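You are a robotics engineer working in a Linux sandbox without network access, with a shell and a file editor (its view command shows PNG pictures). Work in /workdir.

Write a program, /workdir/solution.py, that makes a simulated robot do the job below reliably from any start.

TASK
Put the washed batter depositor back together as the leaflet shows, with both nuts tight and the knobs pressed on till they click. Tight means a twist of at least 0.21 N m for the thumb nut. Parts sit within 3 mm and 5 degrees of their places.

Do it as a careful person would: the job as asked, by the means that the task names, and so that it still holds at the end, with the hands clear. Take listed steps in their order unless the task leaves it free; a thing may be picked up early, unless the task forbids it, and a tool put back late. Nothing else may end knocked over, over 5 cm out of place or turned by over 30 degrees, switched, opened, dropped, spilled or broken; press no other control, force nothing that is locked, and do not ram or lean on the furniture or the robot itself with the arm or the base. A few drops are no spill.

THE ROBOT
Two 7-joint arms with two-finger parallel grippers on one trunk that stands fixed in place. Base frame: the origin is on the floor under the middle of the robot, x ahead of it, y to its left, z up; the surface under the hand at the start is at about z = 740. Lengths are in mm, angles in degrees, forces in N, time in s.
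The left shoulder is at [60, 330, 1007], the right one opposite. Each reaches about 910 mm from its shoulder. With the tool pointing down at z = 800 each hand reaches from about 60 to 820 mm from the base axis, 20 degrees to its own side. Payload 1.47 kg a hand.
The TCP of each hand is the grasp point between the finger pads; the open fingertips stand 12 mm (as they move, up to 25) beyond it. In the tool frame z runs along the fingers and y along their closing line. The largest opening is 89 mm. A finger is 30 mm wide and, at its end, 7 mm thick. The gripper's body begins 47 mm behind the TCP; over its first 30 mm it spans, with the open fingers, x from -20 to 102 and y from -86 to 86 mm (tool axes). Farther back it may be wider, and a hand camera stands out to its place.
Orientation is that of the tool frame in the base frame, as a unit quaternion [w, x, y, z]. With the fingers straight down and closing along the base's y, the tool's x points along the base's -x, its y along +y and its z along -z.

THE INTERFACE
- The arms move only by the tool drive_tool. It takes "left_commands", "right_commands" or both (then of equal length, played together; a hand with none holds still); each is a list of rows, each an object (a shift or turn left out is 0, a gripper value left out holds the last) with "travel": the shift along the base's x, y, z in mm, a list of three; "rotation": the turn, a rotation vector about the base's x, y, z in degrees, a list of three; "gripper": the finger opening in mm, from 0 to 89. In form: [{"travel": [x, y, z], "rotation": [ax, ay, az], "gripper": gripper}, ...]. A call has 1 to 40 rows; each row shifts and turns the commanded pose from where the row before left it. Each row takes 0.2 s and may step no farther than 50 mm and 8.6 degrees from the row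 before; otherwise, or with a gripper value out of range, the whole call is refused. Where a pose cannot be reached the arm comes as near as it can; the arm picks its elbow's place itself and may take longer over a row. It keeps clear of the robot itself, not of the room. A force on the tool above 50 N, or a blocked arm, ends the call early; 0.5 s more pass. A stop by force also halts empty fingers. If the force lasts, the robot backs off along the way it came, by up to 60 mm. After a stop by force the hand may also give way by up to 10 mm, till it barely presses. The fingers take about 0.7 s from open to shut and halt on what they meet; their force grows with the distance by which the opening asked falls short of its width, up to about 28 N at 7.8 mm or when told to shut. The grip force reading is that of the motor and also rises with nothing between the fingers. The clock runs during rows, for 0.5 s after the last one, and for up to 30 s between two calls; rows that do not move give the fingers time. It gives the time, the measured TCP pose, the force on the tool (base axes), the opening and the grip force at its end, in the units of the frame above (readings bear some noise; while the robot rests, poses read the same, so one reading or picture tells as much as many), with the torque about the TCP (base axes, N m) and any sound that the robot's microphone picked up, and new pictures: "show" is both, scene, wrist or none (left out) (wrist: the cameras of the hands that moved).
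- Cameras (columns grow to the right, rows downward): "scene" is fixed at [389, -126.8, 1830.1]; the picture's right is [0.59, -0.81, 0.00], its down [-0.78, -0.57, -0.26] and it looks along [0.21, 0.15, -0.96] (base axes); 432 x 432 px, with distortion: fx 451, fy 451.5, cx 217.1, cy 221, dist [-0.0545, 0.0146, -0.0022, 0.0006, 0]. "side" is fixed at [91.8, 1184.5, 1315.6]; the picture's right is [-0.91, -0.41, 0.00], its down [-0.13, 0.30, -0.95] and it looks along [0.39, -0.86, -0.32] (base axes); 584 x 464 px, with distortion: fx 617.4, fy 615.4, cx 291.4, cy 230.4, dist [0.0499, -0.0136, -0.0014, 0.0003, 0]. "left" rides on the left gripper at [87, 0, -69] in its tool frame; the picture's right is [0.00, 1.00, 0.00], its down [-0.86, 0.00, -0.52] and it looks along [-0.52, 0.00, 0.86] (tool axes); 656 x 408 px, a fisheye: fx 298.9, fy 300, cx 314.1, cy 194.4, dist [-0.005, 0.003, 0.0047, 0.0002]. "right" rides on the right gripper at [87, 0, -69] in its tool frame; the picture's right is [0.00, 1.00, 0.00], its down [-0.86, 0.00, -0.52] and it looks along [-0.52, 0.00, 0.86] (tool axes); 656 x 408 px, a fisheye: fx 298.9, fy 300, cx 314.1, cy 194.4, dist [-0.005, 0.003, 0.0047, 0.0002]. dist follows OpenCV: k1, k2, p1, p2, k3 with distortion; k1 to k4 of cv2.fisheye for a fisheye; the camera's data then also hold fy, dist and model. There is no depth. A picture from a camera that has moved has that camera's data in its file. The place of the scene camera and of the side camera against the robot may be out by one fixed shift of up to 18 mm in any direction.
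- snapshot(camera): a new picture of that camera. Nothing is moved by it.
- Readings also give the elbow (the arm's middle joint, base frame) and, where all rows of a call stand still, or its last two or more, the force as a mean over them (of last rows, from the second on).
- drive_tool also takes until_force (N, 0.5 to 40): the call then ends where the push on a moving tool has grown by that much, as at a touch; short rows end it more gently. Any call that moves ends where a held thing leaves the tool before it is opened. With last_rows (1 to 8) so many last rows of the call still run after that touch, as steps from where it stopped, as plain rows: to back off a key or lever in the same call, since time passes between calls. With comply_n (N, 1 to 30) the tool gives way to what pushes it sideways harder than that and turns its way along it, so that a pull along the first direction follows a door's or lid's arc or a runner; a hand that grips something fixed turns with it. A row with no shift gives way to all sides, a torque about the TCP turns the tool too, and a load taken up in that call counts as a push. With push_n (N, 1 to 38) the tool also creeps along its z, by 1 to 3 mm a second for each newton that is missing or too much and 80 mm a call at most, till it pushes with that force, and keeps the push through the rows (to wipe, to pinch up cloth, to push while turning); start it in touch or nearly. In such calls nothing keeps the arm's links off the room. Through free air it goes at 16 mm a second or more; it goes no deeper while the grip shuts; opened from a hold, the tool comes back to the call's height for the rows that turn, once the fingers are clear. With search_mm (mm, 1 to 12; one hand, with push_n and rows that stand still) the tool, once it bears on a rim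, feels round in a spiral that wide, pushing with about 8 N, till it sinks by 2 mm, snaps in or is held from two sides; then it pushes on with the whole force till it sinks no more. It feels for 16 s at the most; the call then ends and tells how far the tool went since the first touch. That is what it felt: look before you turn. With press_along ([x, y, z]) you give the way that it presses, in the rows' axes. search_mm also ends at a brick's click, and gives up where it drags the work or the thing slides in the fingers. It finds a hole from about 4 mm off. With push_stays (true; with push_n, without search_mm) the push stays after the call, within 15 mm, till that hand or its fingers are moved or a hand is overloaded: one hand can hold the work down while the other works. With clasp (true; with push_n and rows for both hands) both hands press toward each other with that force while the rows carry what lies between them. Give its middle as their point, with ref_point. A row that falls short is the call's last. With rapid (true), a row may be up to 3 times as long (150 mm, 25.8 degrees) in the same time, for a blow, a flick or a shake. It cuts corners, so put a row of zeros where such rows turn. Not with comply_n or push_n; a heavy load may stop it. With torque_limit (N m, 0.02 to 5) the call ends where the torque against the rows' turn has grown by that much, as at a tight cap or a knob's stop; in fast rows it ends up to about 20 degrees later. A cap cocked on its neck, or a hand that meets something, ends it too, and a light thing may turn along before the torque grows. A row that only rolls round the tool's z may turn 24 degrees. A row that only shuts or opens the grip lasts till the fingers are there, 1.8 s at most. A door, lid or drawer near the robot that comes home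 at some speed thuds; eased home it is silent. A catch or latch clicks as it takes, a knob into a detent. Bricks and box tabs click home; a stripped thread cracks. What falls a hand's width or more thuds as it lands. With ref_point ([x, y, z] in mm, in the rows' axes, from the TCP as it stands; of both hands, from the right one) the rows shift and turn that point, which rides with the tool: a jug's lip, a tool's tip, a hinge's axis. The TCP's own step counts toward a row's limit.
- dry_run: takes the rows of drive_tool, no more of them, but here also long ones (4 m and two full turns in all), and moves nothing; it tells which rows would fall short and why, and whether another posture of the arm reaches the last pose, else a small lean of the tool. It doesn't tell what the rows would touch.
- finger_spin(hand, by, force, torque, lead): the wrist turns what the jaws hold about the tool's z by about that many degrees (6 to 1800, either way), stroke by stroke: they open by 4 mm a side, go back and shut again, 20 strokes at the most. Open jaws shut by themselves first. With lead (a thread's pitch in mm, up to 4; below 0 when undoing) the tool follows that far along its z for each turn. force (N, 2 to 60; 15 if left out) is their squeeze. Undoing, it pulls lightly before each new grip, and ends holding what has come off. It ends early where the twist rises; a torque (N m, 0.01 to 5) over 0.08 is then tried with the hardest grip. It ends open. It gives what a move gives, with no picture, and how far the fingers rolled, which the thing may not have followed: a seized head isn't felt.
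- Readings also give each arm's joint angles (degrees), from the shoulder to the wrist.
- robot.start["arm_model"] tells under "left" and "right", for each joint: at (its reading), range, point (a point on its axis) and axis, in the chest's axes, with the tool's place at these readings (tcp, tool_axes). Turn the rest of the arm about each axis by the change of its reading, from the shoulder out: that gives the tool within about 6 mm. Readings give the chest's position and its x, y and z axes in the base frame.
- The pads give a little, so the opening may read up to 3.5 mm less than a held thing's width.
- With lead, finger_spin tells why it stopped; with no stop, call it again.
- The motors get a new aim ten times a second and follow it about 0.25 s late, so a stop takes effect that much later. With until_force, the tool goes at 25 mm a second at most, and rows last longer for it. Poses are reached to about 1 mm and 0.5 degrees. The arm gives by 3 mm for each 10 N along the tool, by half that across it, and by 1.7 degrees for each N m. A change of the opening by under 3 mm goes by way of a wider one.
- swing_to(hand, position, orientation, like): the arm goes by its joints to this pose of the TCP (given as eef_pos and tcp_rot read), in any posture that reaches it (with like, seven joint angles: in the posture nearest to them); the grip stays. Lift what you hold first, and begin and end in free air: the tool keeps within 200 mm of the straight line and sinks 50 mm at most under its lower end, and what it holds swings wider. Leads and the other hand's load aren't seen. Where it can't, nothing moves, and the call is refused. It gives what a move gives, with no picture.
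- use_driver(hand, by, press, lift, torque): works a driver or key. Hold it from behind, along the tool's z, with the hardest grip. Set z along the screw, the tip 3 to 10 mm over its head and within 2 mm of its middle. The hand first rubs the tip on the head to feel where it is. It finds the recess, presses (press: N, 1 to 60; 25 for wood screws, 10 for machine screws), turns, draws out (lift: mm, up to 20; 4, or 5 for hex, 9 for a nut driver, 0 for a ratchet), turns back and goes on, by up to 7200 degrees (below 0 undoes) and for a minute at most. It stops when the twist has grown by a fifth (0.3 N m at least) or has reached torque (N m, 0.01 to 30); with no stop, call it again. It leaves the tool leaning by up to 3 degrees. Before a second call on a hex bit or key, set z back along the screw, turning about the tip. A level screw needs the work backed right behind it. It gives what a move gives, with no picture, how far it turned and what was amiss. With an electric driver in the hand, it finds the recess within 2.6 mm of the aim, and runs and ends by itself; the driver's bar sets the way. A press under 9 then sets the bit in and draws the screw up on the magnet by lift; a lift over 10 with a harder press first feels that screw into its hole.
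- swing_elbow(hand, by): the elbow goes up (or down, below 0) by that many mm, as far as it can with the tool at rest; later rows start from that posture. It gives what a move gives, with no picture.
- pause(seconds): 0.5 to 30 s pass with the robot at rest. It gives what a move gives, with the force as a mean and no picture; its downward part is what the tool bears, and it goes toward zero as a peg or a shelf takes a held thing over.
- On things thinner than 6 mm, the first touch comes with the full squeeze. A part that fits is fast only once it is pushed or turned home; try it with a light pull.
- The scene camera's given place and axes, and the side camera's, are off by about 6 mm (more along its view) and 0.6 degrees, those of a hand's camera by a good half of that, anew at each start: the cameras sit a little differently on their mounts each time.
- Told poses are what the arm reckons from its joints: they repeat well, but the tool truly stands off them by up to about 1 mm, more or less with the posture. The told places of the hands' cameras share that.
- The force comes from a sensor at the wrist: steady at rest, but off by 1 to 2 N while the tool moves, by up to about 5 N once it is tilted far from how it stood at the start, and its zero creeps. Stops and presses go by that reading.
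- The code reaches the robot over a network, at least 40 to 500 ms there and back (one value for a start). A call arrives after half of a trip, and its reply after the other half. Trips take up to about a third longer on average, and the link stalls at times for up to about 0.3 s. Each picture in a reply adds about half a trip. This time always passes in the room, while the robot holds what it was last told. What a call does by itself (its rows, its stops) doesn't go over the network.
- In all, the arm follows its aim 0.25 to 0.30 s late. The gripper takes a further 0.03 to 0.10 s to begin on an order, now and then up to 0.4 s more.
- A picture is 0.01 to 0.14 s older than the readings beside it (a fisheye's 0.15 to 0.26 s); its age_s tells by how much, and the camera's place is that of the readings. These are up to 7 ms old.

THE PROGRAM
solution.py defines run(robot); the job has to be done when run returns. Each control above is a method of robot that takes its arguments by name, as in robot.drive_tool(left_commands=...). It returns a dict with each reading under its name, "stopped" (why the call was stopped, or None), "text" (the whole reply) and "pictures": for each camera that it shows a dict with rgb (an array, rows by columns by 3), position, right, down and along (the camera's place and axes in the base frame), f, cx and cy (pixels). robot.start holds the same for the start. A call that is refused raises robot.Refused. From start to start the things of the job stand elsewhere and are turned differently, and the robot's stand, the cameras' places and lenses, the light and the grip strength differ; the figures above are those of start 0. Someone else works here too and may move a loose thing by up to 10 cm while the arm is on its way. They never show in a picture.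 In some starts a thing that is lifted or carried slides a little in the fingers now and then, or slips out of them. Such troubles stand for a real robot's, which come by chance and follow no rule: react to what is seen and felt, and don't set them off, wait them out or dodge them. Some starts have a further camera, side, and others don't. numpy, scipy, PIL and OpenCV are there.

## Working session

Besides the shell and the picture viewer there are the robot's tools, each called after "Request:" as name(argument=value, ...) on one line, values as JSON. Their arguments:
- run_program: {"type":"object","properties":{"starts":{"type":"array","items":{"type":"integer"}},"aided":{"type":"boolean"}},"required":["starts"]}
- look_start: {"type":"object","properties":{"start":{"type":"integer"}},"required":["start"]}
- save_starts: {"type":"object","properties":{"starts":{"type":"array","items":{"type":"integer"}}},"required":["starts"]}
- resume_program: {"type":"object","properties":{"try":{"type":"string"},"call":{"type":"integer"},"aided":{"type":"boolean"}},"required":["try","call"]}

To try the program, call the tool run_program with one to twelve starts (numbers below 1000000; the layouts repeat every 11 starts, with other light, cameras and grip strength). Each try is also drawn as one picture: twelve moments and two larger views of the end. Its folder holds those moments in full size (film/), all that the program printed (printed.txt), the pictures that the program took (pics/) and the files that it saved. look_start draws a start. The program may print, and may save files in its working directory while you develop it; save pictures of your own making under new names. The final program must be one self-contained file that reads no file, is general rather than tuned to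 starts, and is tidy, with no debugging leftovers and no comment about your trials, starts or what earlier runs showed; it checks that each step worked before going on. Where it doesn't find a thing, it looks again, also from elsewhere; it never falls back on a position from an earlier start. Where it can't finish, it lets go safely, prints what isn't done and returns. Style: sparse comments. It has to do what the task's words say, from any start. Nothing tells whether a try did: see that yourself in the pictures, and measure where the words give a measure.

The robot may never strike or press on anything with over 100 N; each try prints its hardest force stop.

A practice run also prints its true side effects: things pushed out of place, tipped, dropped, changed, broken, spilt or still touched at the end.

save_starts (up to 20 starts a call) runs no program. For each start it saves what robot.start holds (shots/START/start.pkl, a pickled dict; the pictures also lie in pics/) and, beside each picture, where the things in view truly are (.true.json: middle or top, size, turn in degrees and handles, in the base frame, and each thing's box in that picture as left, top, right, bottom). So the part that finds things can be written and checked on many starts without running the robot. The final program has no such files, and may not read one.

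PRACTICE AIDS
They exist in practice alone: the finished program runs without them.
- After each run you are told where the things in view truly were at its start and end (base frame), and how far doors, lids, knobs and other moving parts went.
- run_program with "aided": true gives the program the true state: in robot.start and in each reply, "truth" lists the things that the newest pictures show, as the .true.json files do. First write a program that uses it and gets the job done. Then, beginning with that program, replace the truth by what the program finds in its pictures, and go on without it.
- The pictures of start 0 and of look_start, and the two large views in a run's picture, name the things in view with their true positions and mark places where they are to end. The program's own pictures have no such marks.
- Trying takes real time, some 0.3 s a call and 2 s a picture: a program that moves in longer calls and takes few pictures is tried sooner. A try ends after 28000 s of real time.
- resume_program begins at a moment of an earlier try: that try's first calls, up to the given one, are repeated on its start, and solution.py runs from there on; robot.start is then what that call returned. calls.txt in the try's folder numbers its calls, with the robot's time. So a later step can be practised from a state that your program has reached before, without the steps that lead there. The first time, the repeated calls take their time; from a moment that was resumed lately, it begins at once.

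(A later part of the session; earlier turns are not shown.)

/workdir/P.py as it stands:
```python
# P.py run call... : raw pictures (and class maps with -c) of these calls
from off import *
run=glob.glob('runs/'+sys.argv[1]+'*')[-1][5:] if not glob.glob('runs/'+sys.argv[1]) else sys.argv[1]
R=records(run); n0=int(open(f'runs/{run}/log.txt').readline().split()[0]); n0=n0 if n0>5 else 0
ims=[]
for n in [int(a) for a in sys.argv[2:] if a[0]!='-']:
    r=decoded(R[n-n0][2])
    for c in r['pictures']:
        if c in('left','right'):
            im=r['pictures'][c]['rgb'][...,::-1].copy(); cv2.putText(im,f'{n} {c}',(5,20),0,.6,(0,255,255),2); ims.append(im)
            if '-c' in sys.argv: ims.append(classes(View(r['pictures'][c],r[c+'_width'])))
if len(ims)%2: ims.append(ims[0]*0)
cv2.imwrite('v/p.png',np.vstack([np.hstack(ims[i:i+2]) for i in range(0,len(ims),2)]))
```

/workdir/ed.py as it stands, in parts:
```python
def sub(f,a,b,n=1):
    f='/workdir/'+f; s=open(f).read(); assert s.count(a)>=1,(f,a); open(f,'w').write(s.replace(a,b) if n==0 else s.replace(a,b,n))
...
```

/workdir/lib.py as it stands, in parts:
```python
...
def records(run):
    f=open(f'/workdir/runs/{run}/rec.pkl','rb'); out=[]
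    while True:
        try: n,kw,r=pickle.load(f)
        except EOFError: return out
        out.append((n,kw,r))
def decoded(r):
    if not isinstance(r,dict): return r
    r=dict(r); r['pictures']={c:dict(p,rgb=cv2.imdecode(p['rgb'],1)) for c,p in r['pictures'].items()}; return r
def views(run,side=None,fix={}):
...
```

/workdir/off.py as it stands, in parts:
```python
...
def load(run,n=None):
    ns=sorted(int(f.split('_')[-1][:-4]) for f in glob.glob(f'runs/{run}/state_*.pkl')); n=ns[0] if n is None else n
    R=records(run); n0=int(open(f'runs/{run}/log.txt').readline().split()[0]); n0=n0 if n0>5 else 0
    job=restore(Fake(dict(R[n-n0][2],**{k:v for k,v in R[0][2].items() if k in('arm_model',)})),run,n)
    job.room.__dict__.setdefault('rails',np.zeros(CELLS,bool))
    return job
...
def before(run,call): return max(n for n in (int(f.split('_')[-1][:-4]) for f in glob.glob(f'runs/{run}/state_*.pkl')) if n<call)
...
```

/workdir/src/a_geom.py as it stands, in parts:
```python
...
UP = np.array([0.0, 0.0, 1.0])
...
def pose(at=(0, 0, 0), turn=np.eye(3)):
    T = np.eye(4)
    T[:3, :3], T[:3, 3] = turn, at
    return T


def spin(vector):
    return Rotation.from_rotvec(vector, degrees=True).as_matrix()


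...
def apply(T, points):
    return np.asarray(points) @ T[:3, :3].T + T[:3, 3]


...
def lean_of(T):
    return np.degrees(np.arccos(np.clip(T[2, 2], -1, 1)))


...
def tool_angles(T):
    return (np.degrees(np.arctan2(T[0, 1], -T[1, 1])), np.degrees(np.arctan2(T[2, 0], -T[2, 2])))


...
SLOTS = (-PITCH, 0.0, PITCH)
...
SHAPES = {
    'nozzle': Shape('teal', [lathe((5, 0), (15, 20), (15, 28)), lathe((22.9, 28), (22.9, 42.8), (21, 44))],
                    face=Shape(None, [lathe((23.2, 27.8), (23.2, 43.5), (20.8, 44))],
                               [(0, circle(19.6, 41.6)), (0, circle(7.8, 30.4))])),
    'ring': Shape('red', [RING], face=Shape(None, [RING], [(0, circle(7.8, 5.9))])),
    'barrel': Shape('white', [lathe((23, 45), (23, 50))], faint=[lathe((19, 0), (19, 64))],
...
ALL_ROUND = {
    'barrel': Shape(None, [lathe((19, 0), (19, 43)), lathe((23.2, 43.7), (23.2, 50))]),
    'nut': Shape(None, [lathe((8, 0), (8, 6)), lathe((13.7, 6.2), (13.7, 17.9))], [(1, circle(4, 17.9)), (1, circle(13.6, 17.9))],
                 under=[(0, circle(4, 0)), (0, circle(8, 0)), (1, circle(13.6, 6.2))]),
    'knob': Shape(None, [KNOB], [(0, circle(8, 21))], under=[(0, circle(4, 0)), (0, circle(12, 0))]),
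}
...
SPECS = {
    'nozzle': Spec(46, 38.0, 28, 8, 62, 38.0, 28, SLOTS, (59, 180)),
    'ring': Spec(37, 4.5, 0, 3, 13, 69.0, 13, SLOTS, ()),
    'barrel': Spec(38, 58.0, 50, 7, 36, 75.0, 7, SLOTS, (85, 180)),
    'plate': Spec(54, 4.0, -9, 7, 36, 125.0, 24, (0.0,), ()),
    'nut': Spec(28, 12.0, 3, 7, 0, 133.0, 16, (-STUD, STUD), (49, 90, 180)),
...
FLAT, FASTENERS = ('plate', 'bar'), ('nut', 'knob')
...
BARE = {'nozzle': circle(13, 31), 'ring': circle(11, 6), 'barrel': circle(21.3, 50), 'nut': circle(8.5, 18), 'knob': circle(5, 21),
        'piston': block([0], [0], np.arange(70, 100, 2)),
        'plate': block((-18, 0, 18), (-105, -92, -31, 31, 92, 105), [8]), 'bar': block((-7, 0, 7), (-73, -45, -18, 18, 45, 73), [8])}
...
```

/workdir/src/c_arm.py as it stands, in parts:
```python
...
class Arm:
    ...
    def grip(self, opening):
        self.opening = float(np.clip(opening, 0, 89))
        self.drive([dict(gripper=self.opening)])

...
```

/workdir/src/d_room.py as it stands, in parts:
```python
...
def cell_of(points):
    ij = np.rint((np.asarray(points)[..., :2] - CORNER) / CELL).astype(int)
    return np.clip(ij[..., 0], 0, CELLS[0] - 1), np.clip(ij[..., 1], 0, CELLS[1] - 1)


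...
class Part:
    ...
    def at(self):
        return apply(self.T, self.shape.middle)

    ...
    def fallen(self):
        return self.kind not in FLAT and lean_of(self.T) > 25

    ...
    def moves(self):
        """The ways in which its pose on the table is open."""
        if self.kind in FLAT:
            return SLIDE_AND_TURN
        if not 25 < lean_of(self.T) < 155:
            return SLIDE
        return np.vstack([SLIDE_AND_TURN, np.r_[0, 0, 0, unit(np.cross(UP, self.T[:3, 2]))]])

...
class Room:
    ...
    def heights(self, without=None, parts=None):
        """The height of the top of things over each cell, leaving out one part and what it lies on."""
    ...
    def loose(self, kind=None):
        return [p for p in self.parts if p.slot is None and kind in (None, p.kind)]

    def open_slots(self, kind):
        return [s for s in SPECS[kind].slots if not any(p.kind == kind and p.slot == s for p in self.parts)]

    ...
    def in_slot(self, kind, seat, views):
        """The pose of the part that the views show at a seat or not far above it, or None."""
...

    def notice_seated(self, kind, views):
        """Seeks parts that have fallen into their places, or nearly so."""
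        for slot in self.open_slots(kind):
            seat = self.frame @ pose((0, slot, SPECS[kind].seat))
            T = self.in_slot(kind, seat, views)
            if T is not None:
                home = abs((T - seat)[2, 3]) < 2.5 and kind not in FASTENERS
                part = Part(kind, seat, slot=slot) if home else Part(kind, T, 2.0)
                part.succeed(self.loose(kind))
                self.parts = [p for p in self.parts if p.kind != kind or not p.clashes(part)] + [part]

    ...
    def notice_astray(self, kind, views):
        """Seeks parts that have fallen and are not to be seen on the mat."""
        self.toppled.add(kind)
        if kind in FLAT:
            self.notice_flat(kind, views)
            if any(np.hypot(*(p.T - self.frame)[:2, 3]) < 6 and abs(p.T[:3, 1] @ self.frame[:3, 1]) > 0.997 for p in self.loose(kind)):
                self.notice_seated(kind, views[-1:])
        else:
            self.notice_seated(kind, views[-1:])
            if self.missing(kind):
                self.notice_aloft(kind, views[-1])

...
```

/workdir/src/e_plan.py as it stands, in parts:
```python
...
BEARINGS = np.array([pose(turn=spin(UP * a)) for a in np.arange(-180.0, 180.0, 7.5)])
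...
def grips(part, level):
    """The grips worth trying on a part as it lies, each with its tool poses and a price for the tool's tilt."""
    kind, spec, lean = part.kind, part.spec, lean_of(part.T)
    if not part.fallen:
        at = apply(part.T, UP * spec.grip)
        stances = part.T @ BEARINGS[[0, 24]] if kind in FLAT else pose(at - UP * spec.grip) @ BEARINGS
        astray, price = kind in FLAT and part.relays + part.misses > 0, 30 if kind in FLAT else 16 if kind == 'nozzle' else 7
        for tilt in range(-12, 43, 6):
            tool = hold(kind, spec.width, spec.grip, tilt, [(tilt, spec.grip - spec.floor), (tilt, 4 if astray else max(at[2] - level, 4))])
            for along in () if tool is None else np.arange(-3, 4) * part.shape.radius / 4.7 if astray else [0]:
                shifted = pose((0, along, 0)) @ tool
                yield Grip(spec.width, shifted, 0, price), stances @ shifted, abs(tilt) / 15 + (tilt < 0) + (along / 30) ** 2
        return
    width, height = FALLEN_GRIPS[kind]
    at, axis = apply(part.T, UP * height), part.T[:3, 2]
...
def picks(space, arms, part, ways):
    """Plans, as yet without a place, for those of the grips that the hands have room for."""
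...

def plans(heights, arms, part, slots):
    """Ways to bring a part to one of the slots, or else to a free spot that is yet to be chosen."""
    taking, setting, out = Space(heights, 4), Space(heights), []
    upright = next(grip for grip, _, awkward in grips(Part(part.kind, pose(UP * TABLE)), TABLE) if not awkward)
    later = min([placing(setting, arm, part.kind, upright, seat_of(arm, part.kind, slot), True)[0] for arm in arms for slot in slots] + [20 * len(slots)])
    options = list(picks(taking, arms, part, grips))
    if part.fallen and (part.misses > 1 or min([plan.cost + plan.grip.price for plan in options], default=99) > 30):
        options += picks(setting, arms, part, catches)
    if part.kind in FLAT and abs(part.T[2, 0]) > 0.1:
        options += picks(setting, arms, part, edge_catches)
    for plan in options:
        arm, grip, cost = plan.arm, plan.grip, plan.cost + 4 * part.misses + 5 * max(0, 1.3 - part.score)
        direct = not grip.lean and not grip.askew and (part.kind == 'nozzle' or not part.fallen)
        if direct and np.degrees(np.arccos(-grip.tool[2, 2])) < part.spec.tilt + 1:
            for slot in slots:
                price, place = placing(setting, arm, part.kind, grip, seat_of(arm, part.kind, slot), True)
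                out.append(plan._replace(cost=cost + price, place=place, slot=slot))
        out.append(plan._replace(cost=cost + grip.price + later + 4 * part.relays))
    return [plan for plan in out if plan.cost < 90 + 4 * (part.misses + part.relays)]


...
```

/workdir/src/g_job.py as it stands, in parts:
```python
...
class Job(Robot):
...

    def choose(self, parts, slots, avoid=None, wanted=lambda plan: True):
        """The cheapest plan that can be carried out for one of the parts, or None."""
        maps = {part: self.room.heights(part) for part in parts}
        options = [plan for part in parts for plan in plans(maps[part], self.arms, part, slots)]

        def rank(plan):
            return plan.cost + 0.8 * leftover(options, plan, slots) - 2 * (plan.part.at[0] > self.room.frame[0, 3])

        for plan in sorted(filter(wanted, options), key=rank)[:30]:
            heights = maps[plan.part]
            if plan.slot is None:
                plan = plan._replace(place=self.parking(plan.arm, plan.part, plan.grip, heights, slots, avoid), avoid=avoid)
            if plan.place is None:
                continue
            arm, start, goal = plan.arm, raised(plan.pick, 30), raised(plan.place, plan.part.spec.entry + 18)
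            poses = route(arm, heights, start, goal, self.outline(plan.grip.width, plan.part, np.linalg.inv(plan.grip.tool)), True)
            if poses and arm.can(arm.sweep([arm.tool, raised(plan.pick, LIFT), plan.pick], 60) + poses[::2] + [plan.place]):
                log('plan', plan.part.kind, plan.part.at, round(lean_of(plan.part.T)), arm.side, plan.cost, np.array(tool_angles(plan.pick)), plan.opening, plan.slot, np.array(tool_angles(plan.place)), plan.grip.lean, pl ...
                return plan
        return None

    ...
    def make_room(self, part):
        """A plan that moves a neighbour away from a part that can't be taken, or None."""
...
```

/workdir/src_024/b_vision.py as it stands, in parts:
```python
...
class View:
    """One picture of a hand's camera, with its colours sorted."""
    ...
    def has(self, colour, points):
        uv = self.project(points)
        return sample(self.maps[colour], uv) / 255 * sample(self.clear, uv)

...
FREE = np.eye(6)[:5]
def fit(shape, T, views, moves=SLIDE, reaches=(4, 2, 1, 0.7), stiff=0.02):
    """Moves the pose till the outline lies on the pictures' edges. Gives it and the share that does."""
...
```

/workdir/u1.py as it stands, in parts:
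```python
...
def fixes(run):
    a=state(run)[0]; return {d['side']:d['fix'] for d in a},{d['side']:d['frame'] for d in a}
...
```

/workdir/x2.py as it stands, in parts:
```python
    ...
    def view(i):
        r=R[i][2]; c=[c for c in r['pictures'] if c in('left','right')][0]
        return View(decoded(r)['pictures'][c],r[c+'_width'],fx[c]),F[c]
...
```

View /workdir/v/p.png

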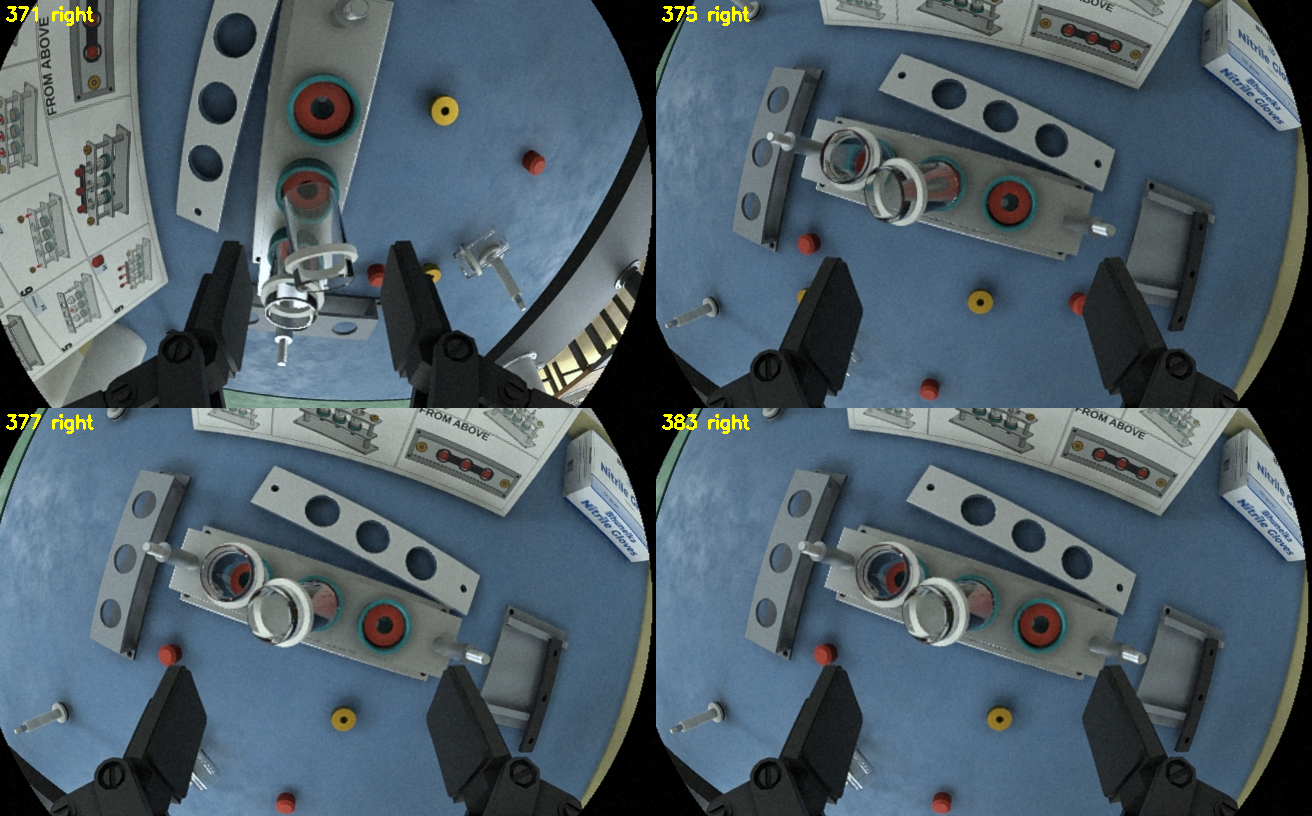

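```bash
cd /workdir && cat > x6.py <<'E'
from off import *
def cocked(seat,view,shape):
    found=[]
    for lean in (12,22,32):
        for turn in BEARINGS[::4]:
            T0=seat@turn@pose(UP*19*np.sin(np.radians(lean)),spin([0,lean,0]))
            T,m=fit(shape,T0,[view],FREE,(4,2,1),0.3)
            found.append((T,m*(np.linalg.norm((T-T0)[:3,3])<8),view.has('white',apply(T,BARE['barrel'])).mean()))
    return max(found,key=lambda f:f[1]+0.3*f[2])
for run,calls in (('024_start69',(371,375,377,378,381,383,399,422,481,500,518,533)),('024_start78',(345,409,415,420,425,428,444,446,453))):
    fx,F=fixes(run); R=records(run)
    for i in calls:
        r=R[i][2]; c=[c for c in r['pictures'] if c in('left','right')]
        if not c: continue
        c=c[0]; v=View(decoded(r)['pictures'][c],r[c+'_width'],fx[c]); out=[]
        for s in SLOTS:
            seat=F[c]@pose((0,s,75))
            for sh in (SHAPES['barrel'].face,ALL_ROUND['barrel']):
                T,m,col=cocked(seat,v,sh)
                out.append(f'{m:.2f} c{col:.1f} {lean_of(T):2.0f}'+(str(apply(T,UP*32).round()) if m>.55 and col>.5 else ''))
        print(run[-2:],i,' | '.join(out))
E
python3 x6.py | tr -s ' '
```

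```text
69 371 0.37 c0.5 20 | 0.55 c0.4 11 | 0.67 c0.8 31[ 668. -114. 853.] | 0.66 c0.9 31[ 668. -115. 853.] | 0.57 c0.8 16[681. -63. 850.] | 0.52 c0.7 32
69 375 0.29 c0.8 33 | 0.54 c0.6 16 | 0.77 c0.9 37[ 669. -115. 854.] | 0.66 c0.9 36[ 668. -114. 851.] | 0.58 c0.5 19 | 0.54 c0.7 11
69 377 0.46 c0.3 10 | 0.50 c0.6 13 | 0.81 c0.9 37[ 669. -115. 855.] | 0.69 c0.9 34[ 668. -114. 852.] | 0.48 c0.7 11 | 0.47 c0.7 12
69 378 0.28 c0.8 28 | 0.51 c0.6 12 | 0.79 c0.9 37[ 669. -115. 855.] | 0.69 c0.9 34[ 668. -114. 852.] | 0.49 c0.6 11 | 0.49 c0.7 12
69 381 0.33 c0.8 27 | 0.53 c0.6 11 | 0.82 c0.9 37[ 668. -115. 855.] | 0.67 c0.9 34[ 668. -114. 851.] | 0.45 c0.6 11 | 0.47 c0.6 13
69 383 0.40 c0.3 11 | 0.51 c0.6 12 | 0.81 c0.9 37[ 668. -115. 854.] | 0.70 c0.9 34[ 668. -114. 852.] | 0.49 c0.7 11 | 0.49 c0.7 11
69 399 0.49 c0.0 21 | 0.69 c0.0 12 | 0.65 c0.9 31[ 669. -115. 854.] | 0.66 c0.9 31[ 668. -115. 853.] | 0.49 c0.5 12 | 0.45 c0.6 20
69 422 0.00 c0.0 12 | 0.00 c0.0 12 | 0.00 c0.0 12 | 0.00 c0.0 12 | 0.00 c0.0 12 | 0.00 c0.0 12
69 481 0.60 c0.1 11 | 0.68 c0.2 11 | 0.41 c0.1 30 | 0.36 c0.1 35 | 0.00 c0.0 12 | 0.00 c0.0 12
69 500 0.00 c0.0 12 | 0.00 c0.0 12 | 0.00 c0.0 12 | 0.00 c0.0 12 | 0.00 c0.0 12 | 0.00 c0.0 12
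69 518 0.23 c0.0 32 | 0.30 c0.0 34 | 0.00 c0.0 12 | 0.00 c0.0 12 | 0.00 c0.0 12 | 0.00 c0.0 12
69 533 0.19 c0.0 32 | 0.26 c0.0 23 | 0.00 c0.0 12 | 0.00 c0.0 12 | 0.00 c0.0 12 | 0.00 c0.0 12
78 345 0.49 c0.6 12 | 0.53 c1.0 7 | 0.35 c0.1 22 | 0.47 c0.2 29 | 0.30 c0.5 22 | 0.42 c0.5 25
78 409 0.59 c1.0 10[674. 59. 851.] | 0.63 c0.9 12[675. 59. 850.] | 0.58 c1.0 10[675. 121. 850.] | 0.55 c1.0 11 | 0.42 c0.2 31 | 0.51 c0.2 37
78 415 0.46 c0.8 13 | 0.55 c0.9 10 | 0.40 c0.7 13 | 0.51 c0.8 7 | 0.35 c0.4 31 | 0.49 c0.4 29
78 420 0.57 c0.9 9[674. 59. 849.] | 0.54 c0.5 23 | 0.65 c0.7 12[682. 121. 848.] | 0.55 c0.9 10 | 0.80 c0.6 24[689. 173. 855.] | 0.44 c0.6 29
78 425 0.39 c0.4 13 | 0.49 c0.5 11 | 0.58 c0.4 14 | 0.58 c0.4 11 | 0.36 c0.7 21 | 0.42 c0.6 31
78 428 0.79 c0.8 12[677. 54. 848.] | 0.56 c0.7 12[678. 53. 847.] | 0.97 c1.0 0[676. 122. 850.] | 0.70 c1.0 4[676. 120. 849.] | 0.53 c0.1 31 | 0.53 c0.1 24
78 444 0.69 c0.4 17 | 0.59 c0.5 12[679. 62. 853.] | 0.56 c0.1 21 | 0.54 c0.3 23 | 0.30 c0.5 31 | 0.39 c0.4 35
78 446 0.53 c0.2 22 | 0.48 c0.7 14 | 0.51 c0.3 22 | 0.63 c0.3 30 | 0.28 c0.1 32 | 0.40 c0.0 22
78 453 0.71 c0.8 12[679. 63. 847.] | 0.60 c0.7 15[676. 64. 847.] | 0.66 c0.5 33[678. 137. 851.] | 0.53 c0.5 34 | 0.55 c0.4 32 | 0.63 c0.2 11
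```

```bash
cd /workdir && python3 - <<'E'
from ed import *
sub('src/d_room.py','''    def notice_seated(self, kind, views):
        """Seeks parts that have fallen into their places, or nearly so."""
        for slot in self.open_slots(kind):
            seat = self.frame @ pose((0, slot, SPECS[kind].seat))
            T = self.in_slot(kind, seat, views)
            if T is not None:
                home = abs((T - seat)[2, 3]) < 2.5 and kind not in FASTENERS
''','''    def cocked(self, seat, view):
        """The pose of a barrel that leans in its cup, or None."""
        tilts = [spin(UP * bearing) @ spin([0, lean, 0]) for lean in (14, 28) for bearing in range(0, 360, 30)]
        fits = [fit(ALL_ROUND['barrel'], seat @ pose(UP * 19 * np.hypot(*R[:2, 2]), R), [view], FREE, (4, 2, 1), 0.3) for R in tilts]
        fits = [(T, match) for T, match in fits if match > 0.6 and lean_of(T) > 8 and np.hypot(*(T - seat)[:2, 3]) < 10
                and view.has('white', apply(T, BARE['barrel'])).mean() > 0.75]
        return max(fits, key=lambda f: f[1], default=(None, 0))[0]

    def notice_seated(self, kind, view):
        """Seeks parts that have fallen into their places, or nearly so."""
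        for slot in self.open_slots(kind):
            seat = self.frame @ pose((0, slot, SPECS[kind].seat))
            T = self.in_slot(kind, seat, [view])
            home = T is not None and abs((T - seat)[2, 3]) < 2.5 and kind not in FASTENERS
            if T is None and kind == 'barrel':
                T = self.cocked(seat, view)
            if T is not None:
''')
sub('src/d_room.py','self.notice_seated(kind, views[-1:])','self.notice_seated(kind, views[-1])',0)
sub('src/e_plan.py','''        stances = part.T @ BEARINGS[[0, 24]] if kind in FLAT else pose(at - UP * spec.grip) @ BEARINGS
''','''        stances = part.T @ BEARINGS[[0, 24]] if kind in FLAT else (part.T if lean > 8 else pose(at - UP * spec.grip)) @ BEARINGS
''')
E
grep -n "FREE" src/*.py | head; cat > x7.py <<'E'
from off import *
run='024_start69'; n=before(run,470); job=load(run,n); print(n,[(p.kind,p.slot,p.at.round()) for p in job.room.parts if p.kind in('barrel','plate')])
fx,F=fixes(run); R=records(run)
for i in (375,383,399):
    r=R[i][2]; c='right'; v=View(decoded(r)['pictures'][c],r[c+'_width'],fx[c])
    job.room.notice_seated('barrel',v)
    print([(p.at.round(),lean_of(p.T).round(),p.score) for p in job.room.loose('barrel')])
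    ps=[p for p in job.room.loose('barrel') if p.at[2]>800]
    job.choose(ps,job.room.open_slots('barrel'))
p=ps[0]
for l in (12,20):
    p.T=job.room.frame@pose((0,0,75+19*np.sin(np.radians(l))),spin(UP*130)@spin([0,l,0])); job.choose([p],job.room.open_slots('barrel'))
E
python3 x7.py
```

```text
src/b_vision.py:113:FREE = np.eye(6)[:5]
src/d_room.py:292:        fits = [fit(ALL_ROUND['barrel'], seat @ pose(UP * 19 * np.hypot(*R[:2, 2]), R), [view], FREE, (4, 2, 1), 0.3) for R in tilts]
461 [('barrel', 62.0, array([677., -67., 863.])), ('barrel', -62.0, array([ 678., -191.,  864.])), ('plate', None, array([ 769., -166.,  752.])), ('barrel', None, array([ 938., -661.,  764.]))]
  in slot barrel [0.03 0.32 3.62] 0.35398230088495575 0.37627450980392163
[(array([ 938., -661.,  764.]), np.float64(87.0), np.float64(1.1598343192346423)), (array([ 665., -108.,  866.]), np.float64(31.0), 2.0)]
plan barrel [ 664.51 -108.2   865.95] 31 right 22.824797419432706 [-60.61   8.  ] 56.43366366737642 None [37.5  8. ] 31.30589579299375 [547.42 -86.63]
  in slot barrel [0.15 0.02 3.9 ] 0.336283185840708 0.5337254901960785
[(array([ 938., -661.,  764.]), np.float64(87.0), np.float64(1.1598343192346423)), (array([ 664., -108.,  866.]), np.float64(30.0), 2.0)]
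plan barrel [ 664.32 -108.31  866.12] 30 right 22.84104823892996 [-58.23   8.  ] 56.4336636673764 None [37.5  8. ] 30.4110167906658 [547.07 -86.9 ]
  in slot barrel [-0.3   0.02  3.42] 0.336283185840708 0.31617647058823534
[(array([ 938., -661.,  764.]), np.float64(87.0), np.float64(1.1598343192346423)), (array([ 664., -108.,  866.]), np.float64(28.0), 2.0)]
plan barrel [ 664.15 -108.41  866.38] 28 right 23.46248342373859 [-55.1   8. ] 56.43366366737642 None [37.5  8. ] 28.353893574720328 [546.24 -87.54]
plan barrel [ 671.17 -121.24  866.53] 12 right 0.11339086669242426 [-86.76   9.57] 49 0.0 [-89.87   0.  ] 0 
plan barrel [ 667.06 -116.37  867.25] 20 right 0.4816351568400064 [-85.67  16.11] 49 0.0 [-89.87   0.  ] 0 
```

```bash
cd /workdir && python3 - <<'E'
from ed import *
sub('src/d_room.py','lean_of(self.T) > 25','lean_of(self.T) > 40')
sub('src/d_room.py','if not 25 < lean_of(self.T) < 155:','if not 40 < lean_of(self.T) < 155:')
E
python3 x7.py | grep plan; ./B 024_start78 1000 1130 170 | grep -v "in slot" | tail -32
```

```text
plan barrel [ 664.51 -108.2   865.95] 31 right 1.6226634804547153 [ 64.36 -17.33] 49 0.0 [-89.87   0.  ] 0 
plan barrel [ 664.32 -108.31  866.12] 30 right 1.0335381354101274 [ 71.48 -18.87] 49 0.0 [-89.87   0.  ] 0 
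plan barrel [ 664.15 -108.41  866.38] 28 right 1.0328643893797516 [ 70.37 -16.  ] 49 0.0 [-89.87   0.  ] 0 
plan barrel [ 671.17 -121.24  866.53] 12 right 0.11339086669242426 [-86.76   9.57] 49 0.0 [-89.87   0.  ] 0 
plan barrel [ 667.06 -116.37  867.25] 20 right 0.4816351568400064 [-85.67  16.11] 49 0.0 [-89.87   0.  ] 0 
1039 TROUBLE it slipped from the fingers
1043 CHECKPOINT piston 3 2670.3
1043 plan piston [611.68 152.46 752.43] 95 left 22.34 [-98.02 0. ] 27.54 None [-150. 0.] 95.49 [400.18 34.32]
1043 plan piston [600.24 451.94 789.46] 0 left 0.02 [-82.5 0. ] 26 0.0 [-127.49 0. ] 0 
1047 sight 1 [600.62 452.11 740.01] 0.81 free [600.57 452.44 739.51] 0.22 0.84
1047 plan piston [600.62 452.11 789.01] 0 left 4.0 [-82.5 0. ] 26 0.0 [-127.49 0. ] 0 
1049 sight 2 [600.67 452.03 740.01] 0.85 free [600.61 452.4 739.45] 0.11 0.86
1053 grip piston 14.7 18.8 [-0.17 0.27 -0.49]
1054 in hand [-0.41 0.02 0.32] -0.36 0.56
1058 in hand [0.32 0.03 0.29] 0.71 0.52
1064 lowered [0.64 0.08 0.12] [ 0.3 -0.3 0.1]
1067 CHECKPOINT piston 2 2736.2
1067 plan piston [444.43 500.38 789.46] 0 left 0.32 [-82.5 0. ] 26 62.0 [-119.99 0. ] 0 
1072 sight 1 [444.44 499.73 740.01] 0.83 free [444.37 500.1 739.59] 0.21 0.86
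1072 plan piston [444.44 499.73 789.01] 0 left 4.0 [-82.5 0. ] 26 62.0 [-119.99 0. ] 0 
1074 sight 2 [444.53 499.78 740.01] 0.85 free [444.5 500.24 739.32] 0.15 0.85
1077 grip piston 14.7 18.8 [ 0.17 -0.08 0.41]
1078 in hand [-0.25 0.01 0.58] -0.16 0.58
1082 in hand [0.28 0.08 0.38] 0.75 0.56
1089 lowered [ 0.53 -0.34 0.44] [ 0.1 -0.5 0.3]
1092 CHECKPOINT piston 1 2792.4
1092 plan piston [611.68 152.46 752.43] 95 left 23.24 [-98.02 0. ] 27.54 None [-150. 0.] 95.49 [400.18 34.32]
1097 sight 1 [563.61 158.93 756.73] 0.92 free [563.54 158.63 757.4 ] 95.11 0.94
1097 plan piston [612.03 152.87 752.28] 95 left 27.08 [-97.13 0. ] 27.51 None [-150. 0.] 95.21 [400.14 34.39]
1100 sight 2 [563.58 158.75 756.38] 0.69 free [563.54 158.55 756.78] 94.52 0.69
1104 grip piston 16.1 22.3 [ 0.05 -0.51 -0.23]
1105 in hand [ 0.35 0.32 -2.12] 0.03 0.3
1107 TROUBLE it slipped from the fingers
1111 CHECKPOINT piston 1 2826.4
1118 TROUBLE it was not found, or there is no way to take it
1124 seek piston [555.5 211.9] [(([594.21, 156.66, 752.43]), 89, 1.3)]
1127 seek piston [590. 192.] [(([594.21, 156.66, 752.43]), 89, 1.3)]
```

```bash
cd /workdir && ./C 024_start78 1100 1118 | cut -c1-170; python3 P.py 024_start78 1100 1105 1111 1118
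```

```text
1100     drive l 2 {'show': 'wrist'} [572.4, 157.6, 809.3] F [0.1, -0.3, 0.0] w 28.1 0.0 E 261  
1100   sight 2 [563.58 158.75 756.38] 0.69 free [563.54 158.55 756.78] 94.52 0.69
1101     drive l 2  [572.3, 157.4, 808.3] F [0.1, -0.4, 0.2] w 28.1 0.0 E 260  
1102     drive l 4 {'until_force': 5} [572.8, 158.0, 793.1] F [0.2, -0.3, 0.2] w 28.1 0.1 E 259  
1103     drive l 2  [572.2, 157.3, 789.3] F [0.2, -0.3, 0.4] w 28.1 0.1 E 257  
1104     drive l 1  [572.3, 157.2, 789.5] F [0.1, -0.4, 0.6] w 16.1 22.3 E 257  
1104   grip piston 16.1 22.3 [ 0.05 -0.51 -0.23]
1105     drive l 2 {'show': 'wrist'} [572.3, 157.3, 789.5] F [0.1, -0.4, 0.5] w 16.1 23.2 E 257  
1105   in hand [ 0.35  0.32 -2.12] 0.03 0.3
1106     drive l 4 {'until_force': 15} [571.8, 157.9, 819.4] F [0.0, -0.3, -0.3] w 16.1 23.0 E 263  
1107     drive l 9  [573.2, 157.4, 878.5] F [-0.1, -0.3, 0.3] w 0.0 18.5 E 275 stopped in row 5 (left hand): the held thing left the tool; the commanded pose is now the m
1107 TROUBLE it slipped from the fingers
1108     pause r 0 {'seconds': 2} [480.0, -280.0, 1060.0] F [0.7, -0.3, -1.5] w 80.7 0.0 E -319  
1109     drive l 1  [572.8, 157.4, 878.9] F [0.2, -0.3, 0.1] w 8.1 0.0 E 275  
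1110     drive l 2 {'until_force': 15} [572.6, 157.3, 899.8] F [0.1, -0.4, 0.0] w 8.1 0.1 E 278  
1111     drive l 2 {'show': 'wrist'} [572.6, 157.3, 899.8] F [0.1, -0.4, 0.1] w 8.1 0.0 E 278  
1111 CHECKPOINT piston 1 2826.4
1112     drive l 3  [573.0, 157.2, 907.6] F [0.1, -0.5, 0.1] w 8.1 0.0 E 279  
1113     drive l 13  [556.8, 128.0, 906.5] F [0.0, -0.7, 0.2] w 8.1 0.1 E 300  
1114     drive l 1  [556.7, 128.0, 906.4] F [0.1, -0.7, 0.3] w 88.8 0.1 E 300  
1115     drive l 4  [558.1, 126.9, 975.4] F [0.0, -0.5, 0.3] w 88.8 0.0 E 321  
1116     drive l 2 {'show': 'wrist'} [558.2, 126.9, 975.1] F [0.1, -0.7, 0.2] w 88.8 0.1 E 321  
1117     drive l 5  [555.3, 212.2, 975.3] F [0.1, -0.8, 0.3] w 88.8 0.1 E 341  
1118     drive l 2 {'show': 'wrist'} [555.5, 211.9, 975.2] F [0.0, -0.9, 0.3] w 88.8 0.1 E 341  
1118 TROUBLE it was not found, or there is no way to take it
```

View /workdir/v/p.png

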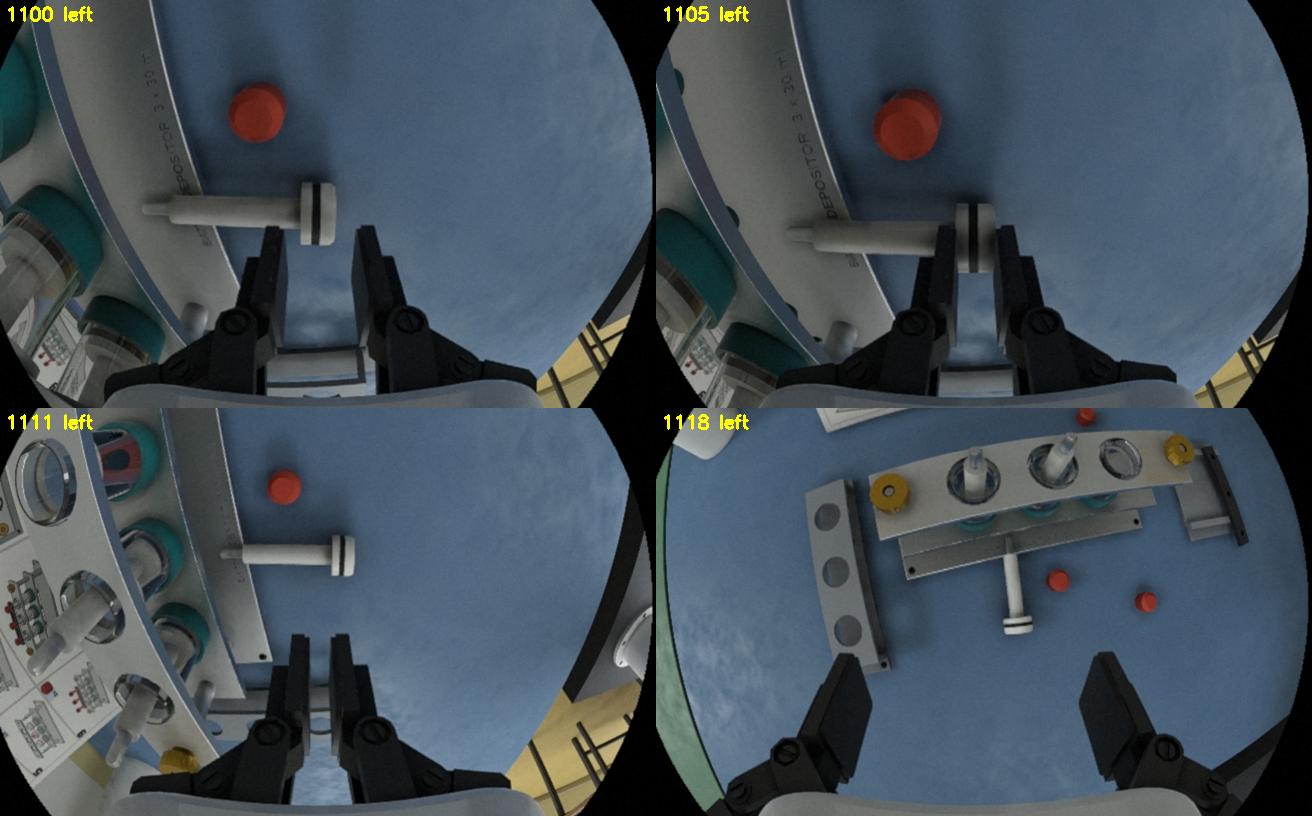

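```bash
cd /workdir && cat > x8.py <<'E'
from off import *
run='024_start78'; job=load(run,1111)
print([(p.kind,p.at.round(),lean_of(p.T).round(),round(p.score,2),p.misses,p.relays) for p in job.room.loose()])
p=job.room.loose('piston')[0]; sl=job.room.open_slots('piston')
H=job.room.heights(p)
P=plans(H,job.arms,p,sl); print(len(P),[(round(q.cost,1),q.arm.side,q.grip.askew,round(q.grip.width),np.round(tool_angles(q.pick)),q.pick[:3,3].round()) for q in sorted(P,key=lambda q:q.cost)[:8]])
print(job.choose([p],sl)); print(job.make_room(p))
for x in range(520,660,8): print(x,' '.join('%3d'%(H[cell_of((x,y))]-740) for y in range(80,230,8)))
E
python3 x8.py
```

```text
[('knob', array([592., 104., 751.]), np.float64(0.0), np.float64(1.86), 0, 0), ('knob', array([799.,  -3., 751.]), np.float64(0.0), np.float64(1.81), 0, 0), ('knob', array([542.,  -6., 751.]), np.float64(0.0), np.float64(1.66), 0, 0), ('bar', array([ 660., -212.,  760.]), np.float64(0.0), 1.3, 0, 0), ('barrel', array([ 944., -397.,  764.]), np.float64(83.0), np.float64(1.25), 0, 0), ('piston', array([595., 157., 752.]), np.float64(100.0), np.float64(1.18), 0, 0)]
3 [(np.float64(31.1), 'left', False, 15, array([-4., 48.]), array([609., 156., 770.])), (np.float64(31.7), 'left', False, 15, array([-4., 54.]), array([608., 156., 769.])), (np.float64(32.6), 'left', False, 15, array([-4., 60.]), array([608., 156., 767.]))]
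None
None
520   0   0   0   0   0   0   0   0   0   0   0   0   0   0   0   0   0   0   0
528   0   0   0   0   0   0   0   0   0   0   0   0   0   0   0   0   0   0   0
536   0   0   0   0   0   0   0   0   0   0   0   0   0   0   0   0   0   0   0
544   0   0   0   0   0   0   0   0   0   0   0   0   0   0   0   0   0   0   0
552   0   0   0   0   0   0   0   0   0   0   0   0   0   0   0   0   0   0   0
560   0   0   0   0   0   0   0   0   0   0   0   0   0   0   0   0   0   0   0
568   0   0   0   0   0   0   0   0   0   0   0   0   0   0   0   0   0   0   0
576   0   0   0   0   0   0   0   0   0   0   0   0   0   0   0   0   0   0   0
584   0   0  21  21  21   0   0   0   0   0   0   0   0   0   0   0   0   0   0
592   0   0  21  21  21   0   0   0   0   0   0   0   0   0   0   0   0   0   0
600   0   0  21  21  21   0   0   0   0   0   0   0   0   0   0   0   0   0   0
608   0   0   0   0   0   0   0   0   0   0   0   0   0   0   0   0   0   0   0
616   0   0   0   0   0   0   0   0   0   0   0   0   0   0   0   0   0   0   0
624   0   0   0   0   0   0   0   0   0   0   0   0   0   0   0   0   0   0   0
632   7   7   7   7   7   7   0   0   0   0   0   0   0   0   0   0   0   0   0
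640   7   7   7   7   7   7   7   7   7   7   7   7   7   7   7   7   7   7   7
648  66  66  66  66  66  66  66  66  66  66  66  66  66  66  66  66  66  66  66
656 133 133 133 133 133 133 133 133 133 133 133 133 133 133 133 133 133 133 133
```

```bash
cd /workdir && python3 - <<'E'
from ed import *
sub('src/e_plan.py','def plans(heights, arms, part, slots):','def plans(heights, arms, part, slots, anyhow=False):')
sub('src/e_plan.py','''    options = list(picks(taking, arms, part, grips))
''','''    options = [] if anyhow else list(picks(taking, arms, part, grips))
''')
sub('src/g_job.py','''    def choose(self, parts, slots, avoid=None, wanted=lambda plan: True):
        """The cheapest plan that can be carried out for one of the parts, or None."""
        maps = {part: self.room.heights(part) for part in parts}
        options = [plan for part in parts for plan in plans(maps[part], self.arms, part, slots)]
''','''    def choose(self, parts, slots, avoid=None, wanted=lambda plan: True, anyhow=False):
        """The cheapest plan that can be carried out for one of the parts, or None."""
        maps = {part: self.room.heights(part) for part in parts}
        options = [plan for part in parts for plan in plans(maps[part], self.arms, part, slots, anyhow)]
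''')
sub('src/g_job.py','''                return plan
        return None

    def parking(''','''                return plan
        return None if anyhow else self.choose(parts, slots, avoid, wanted, True)

    def parking(''')
E
time python3 x8.py | sed -n 3,4p | cut -c1-200; ./B 024_start67 60 130 150 | head -20; grep -n "nut" runs/024_start67/log.txt | cut -c1-150 | head
```

```text
plan piston [594.54 157.18 752.43] 100 left 23.5181554154208 [-93.79   0.  ] 27.840296359752784 None [-150.    0.] 99.58138815764177 [400.81  33.24]
Plan(cost=np.float64(23.5181554154208), arm=<lib.Arm object at 0x7f31df871a90>, part=<lib.Part object at 0x7f31df92b2f0>, grip=Grip(width=np.float64(16.840296359752784), tool=array([[  0.  ,   0.17,  
66 level 740.64
67 cal [-0.53 1.59 -1.4 ] [678.49 119.46 740.42] -0.03 0.97
67 flat [((0.84), ([ 679.39, -141.69, 764.93]), ([ 0., 0., 90.])), ((0.82), ([ 679.38, -141.69, 764.93]), ([ 0., 0., 90.])), ((0.8), ([ 679.38, -141.6
67 flat [((0.93), ([ 661.48, -212.02, 760.93]), ([ 0. , 0. , 96.4])), ((0.92), ([ 661.48, -212.02, 760.93]), ([ 0. , 0. , 96.4])), ((0.9), ([ 661.48, 
67 CHECKPOINT nozzle 3 137.3
67 plan nut [795.39 171.83 749.93] 0 left 8.71 [15. 18.] 39 None [-142.5 18. ] 0 [451.2 -29.08]
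67 walled in 13.93
71 sight 1 [794.74 171.77 740.42] 1.0 free [794.89 171.87 739.57] 1.38 1.0
71 plan nut [794.74 171.77 749.42] 0 left 12.4 [15. 18.] 39 None [-142.5 18. ] 0 [451.2 -29.08]
73 sight 2 [794.71 171.62 740.42] 0.99 free [794.95 171.66 740. ] 1.33 1.0
76 grip nut 27.6 18.1 [ 0.04 -0.13 -0.74]
77 in hand [ 0.1 -0.04 -0.04] 0.05 0.99
79 DROP nut 13
79 TROUBLE it slipped from the fingers
90 in slot nut [0. 0. 0.] 0.0 0.0
90 in slot nut [-0.4 -0.04 -3. ] 0.28 0.0
90 seek nut [558.1 100.8] [(([572.67, 55.48, 749.93]), 0, 1.3)]
93 in slot nut [-0.25 -0.28 -1.37] 0.16 0.0
93 in slot nut [-0.42 0.01 2.16] 0.2 0.0
93 seek nut [590. 10.] [(([572.86, 54.91, 749.93]), 0, 1.3)]
76:67 plan nut [795.39 171.83 749.93] 0 left 8.71 [15. 18.] 39 None [-142.5   18. ] 0 [451.2  -29.08]
83:71 plan nut [794.74 171.77 749.42] 0 left 12.4 [15. 18.] 39 None [-142.5   18. ] 0 [451.2  -29.08]
90:76   grip nut 27.6 18.1 [ 0.04 -0.13 -0.74]
94:79 DROP nut 13
108:90   in slot nut [0. 0. 0.] 0.0 0.0
109:90   in slot nut [-0.4  -0.04 -3.  ] 0.28 0.0
110:90   seek nut [558.1 100.8] [(array([572.67,  55.48, 749.93]), 0, 1.3)]
114:93   in slot nut [-0.25 -0.28 -1.37] 0.16 0.0
115:93   in slot nut [-0.42  0.01  2.16] 0.2 0.0
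116:93   seek nut [590.  10.] [(array([572.86,  54.91, 749.93]), 0, 1.3)]
real	0m5.480s
user	0m5.527s
sys	0m0.132s
```

```bash
cd /workdir && grep "seek nut" runs/024_start67/log.txt | sed -e 's/np.float64//g; s/array//g' | tr -s ' ' | cut -c1-150 | sed -n '1p;5p;9p;$p'; ./C 024_start67 77 90 | cut -c1-140 | grep -v "in slot"; grep -n "show" runs/024_start67/log.txt | sed -n 22,40p | awk '{print $1}' | cut -d: -f2 | tr '\n' ' '; python3 P.py 024_start67 90 93 $(awk '$1>93 && /show/{print $1}' runs/024_start67/log.txt | head -4)
```

```text
90 seek nut [558.1 100.8] [(([572.67, 55.48, 749.93]), 0, 1.3)]
103 seek nut [400. 200.] [(([573.47, 56.81, 749.8 ]), 0, (1.82))]
120 seek nut [590. 390.] [(([572.73, 56.22, 749.91]), 0, (1.86))]
812 seek nut [400. 572.] [(([572.81, 55.5 , 749.76]), 0, (1.86))]
77     drive l 2 {'show': 'wrist'} [793.4, 171.1, 772.6] F [0.2, -0.1, -0.8] w 27.6 18.0 E 271  
77   in hand [ 0.1  -0.04 -0.04] 0.05 0.99
78     drive l 4 {'until_force': 15} [793.3, 170.8, 803.0] F [0.0, 0.0, -1.4] w 27.6 17.7 E 272  
79 DROP nut 13
79     drive l 18  [558.1, 100.8, 829.7] F [0.6, 0.0, 0.0] w 18.8 0.1 E 375 INJECTED: the held thing left the tool 
79 TROUBLE it slipped from the fingers
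80     pause r 0 {'seconds': 2} [479.4, -272.5, 1059.7] F [0.4, -0.6, -0.8] w 30.0 0.1 E -313  
81     drive l 1  [558.0, 100.8, 829.7] F [0.5, -0.1, 0.0] w 26.8 0.1 E 375  
82     drive l 5 {'until_force': 15} [557.8, 100.5, 900.4] F [0.4, -0.1, -0.1] w 26.8 0.1 E 375  
83     drive l 2 {'show': 'wrist'} [557.7, 100.6, 900.1] F [0.4, -0.2, -0.1] w 26.8 0.1 E 375  
84     drive l 10  [522.3, 117.9, 900.3] F [0.2, -0.3, -0.5] w 26.8 0.0 E 303  
85     swing l 0  [522.7, 118.1, 900.5] F [0.2, -0.1, -0.8] w 26.8 0.0 E 306  
86     swing l 0  [522.7, 118.0, 900.5] F [0.3, -0.1, -0.9] w 26.8 0.0 E 306  
87     swing l 0  [522.7, 118.0, 900.5] F [0.4, -0.2, -0.6] w 26.8 0.0 E 306  
88     drive l 1  [522.7, 118.0, 900.5] F [0.3, -0.1, -0.8] w 88.7 0.1 E 306  
89     drive l 4  [521.2, 117.4, 974.7] F [0.2, 0.0, -0.8] w 88.7 0.0 E 289  
90     drive l 2 {'show': 'wrist'} [521.2, 117.5, 974.4] F [0.2, -0.1, -0.5] w 88.7 0.2 E 290  
90   seek nut [558.1 100.8] [(array([572.67,  55.48, 749.93]), 0, 1.3)]
73 77 83 90 93 95 97 103 108 110 115 120 122 130 132 137 142 147 149 
```

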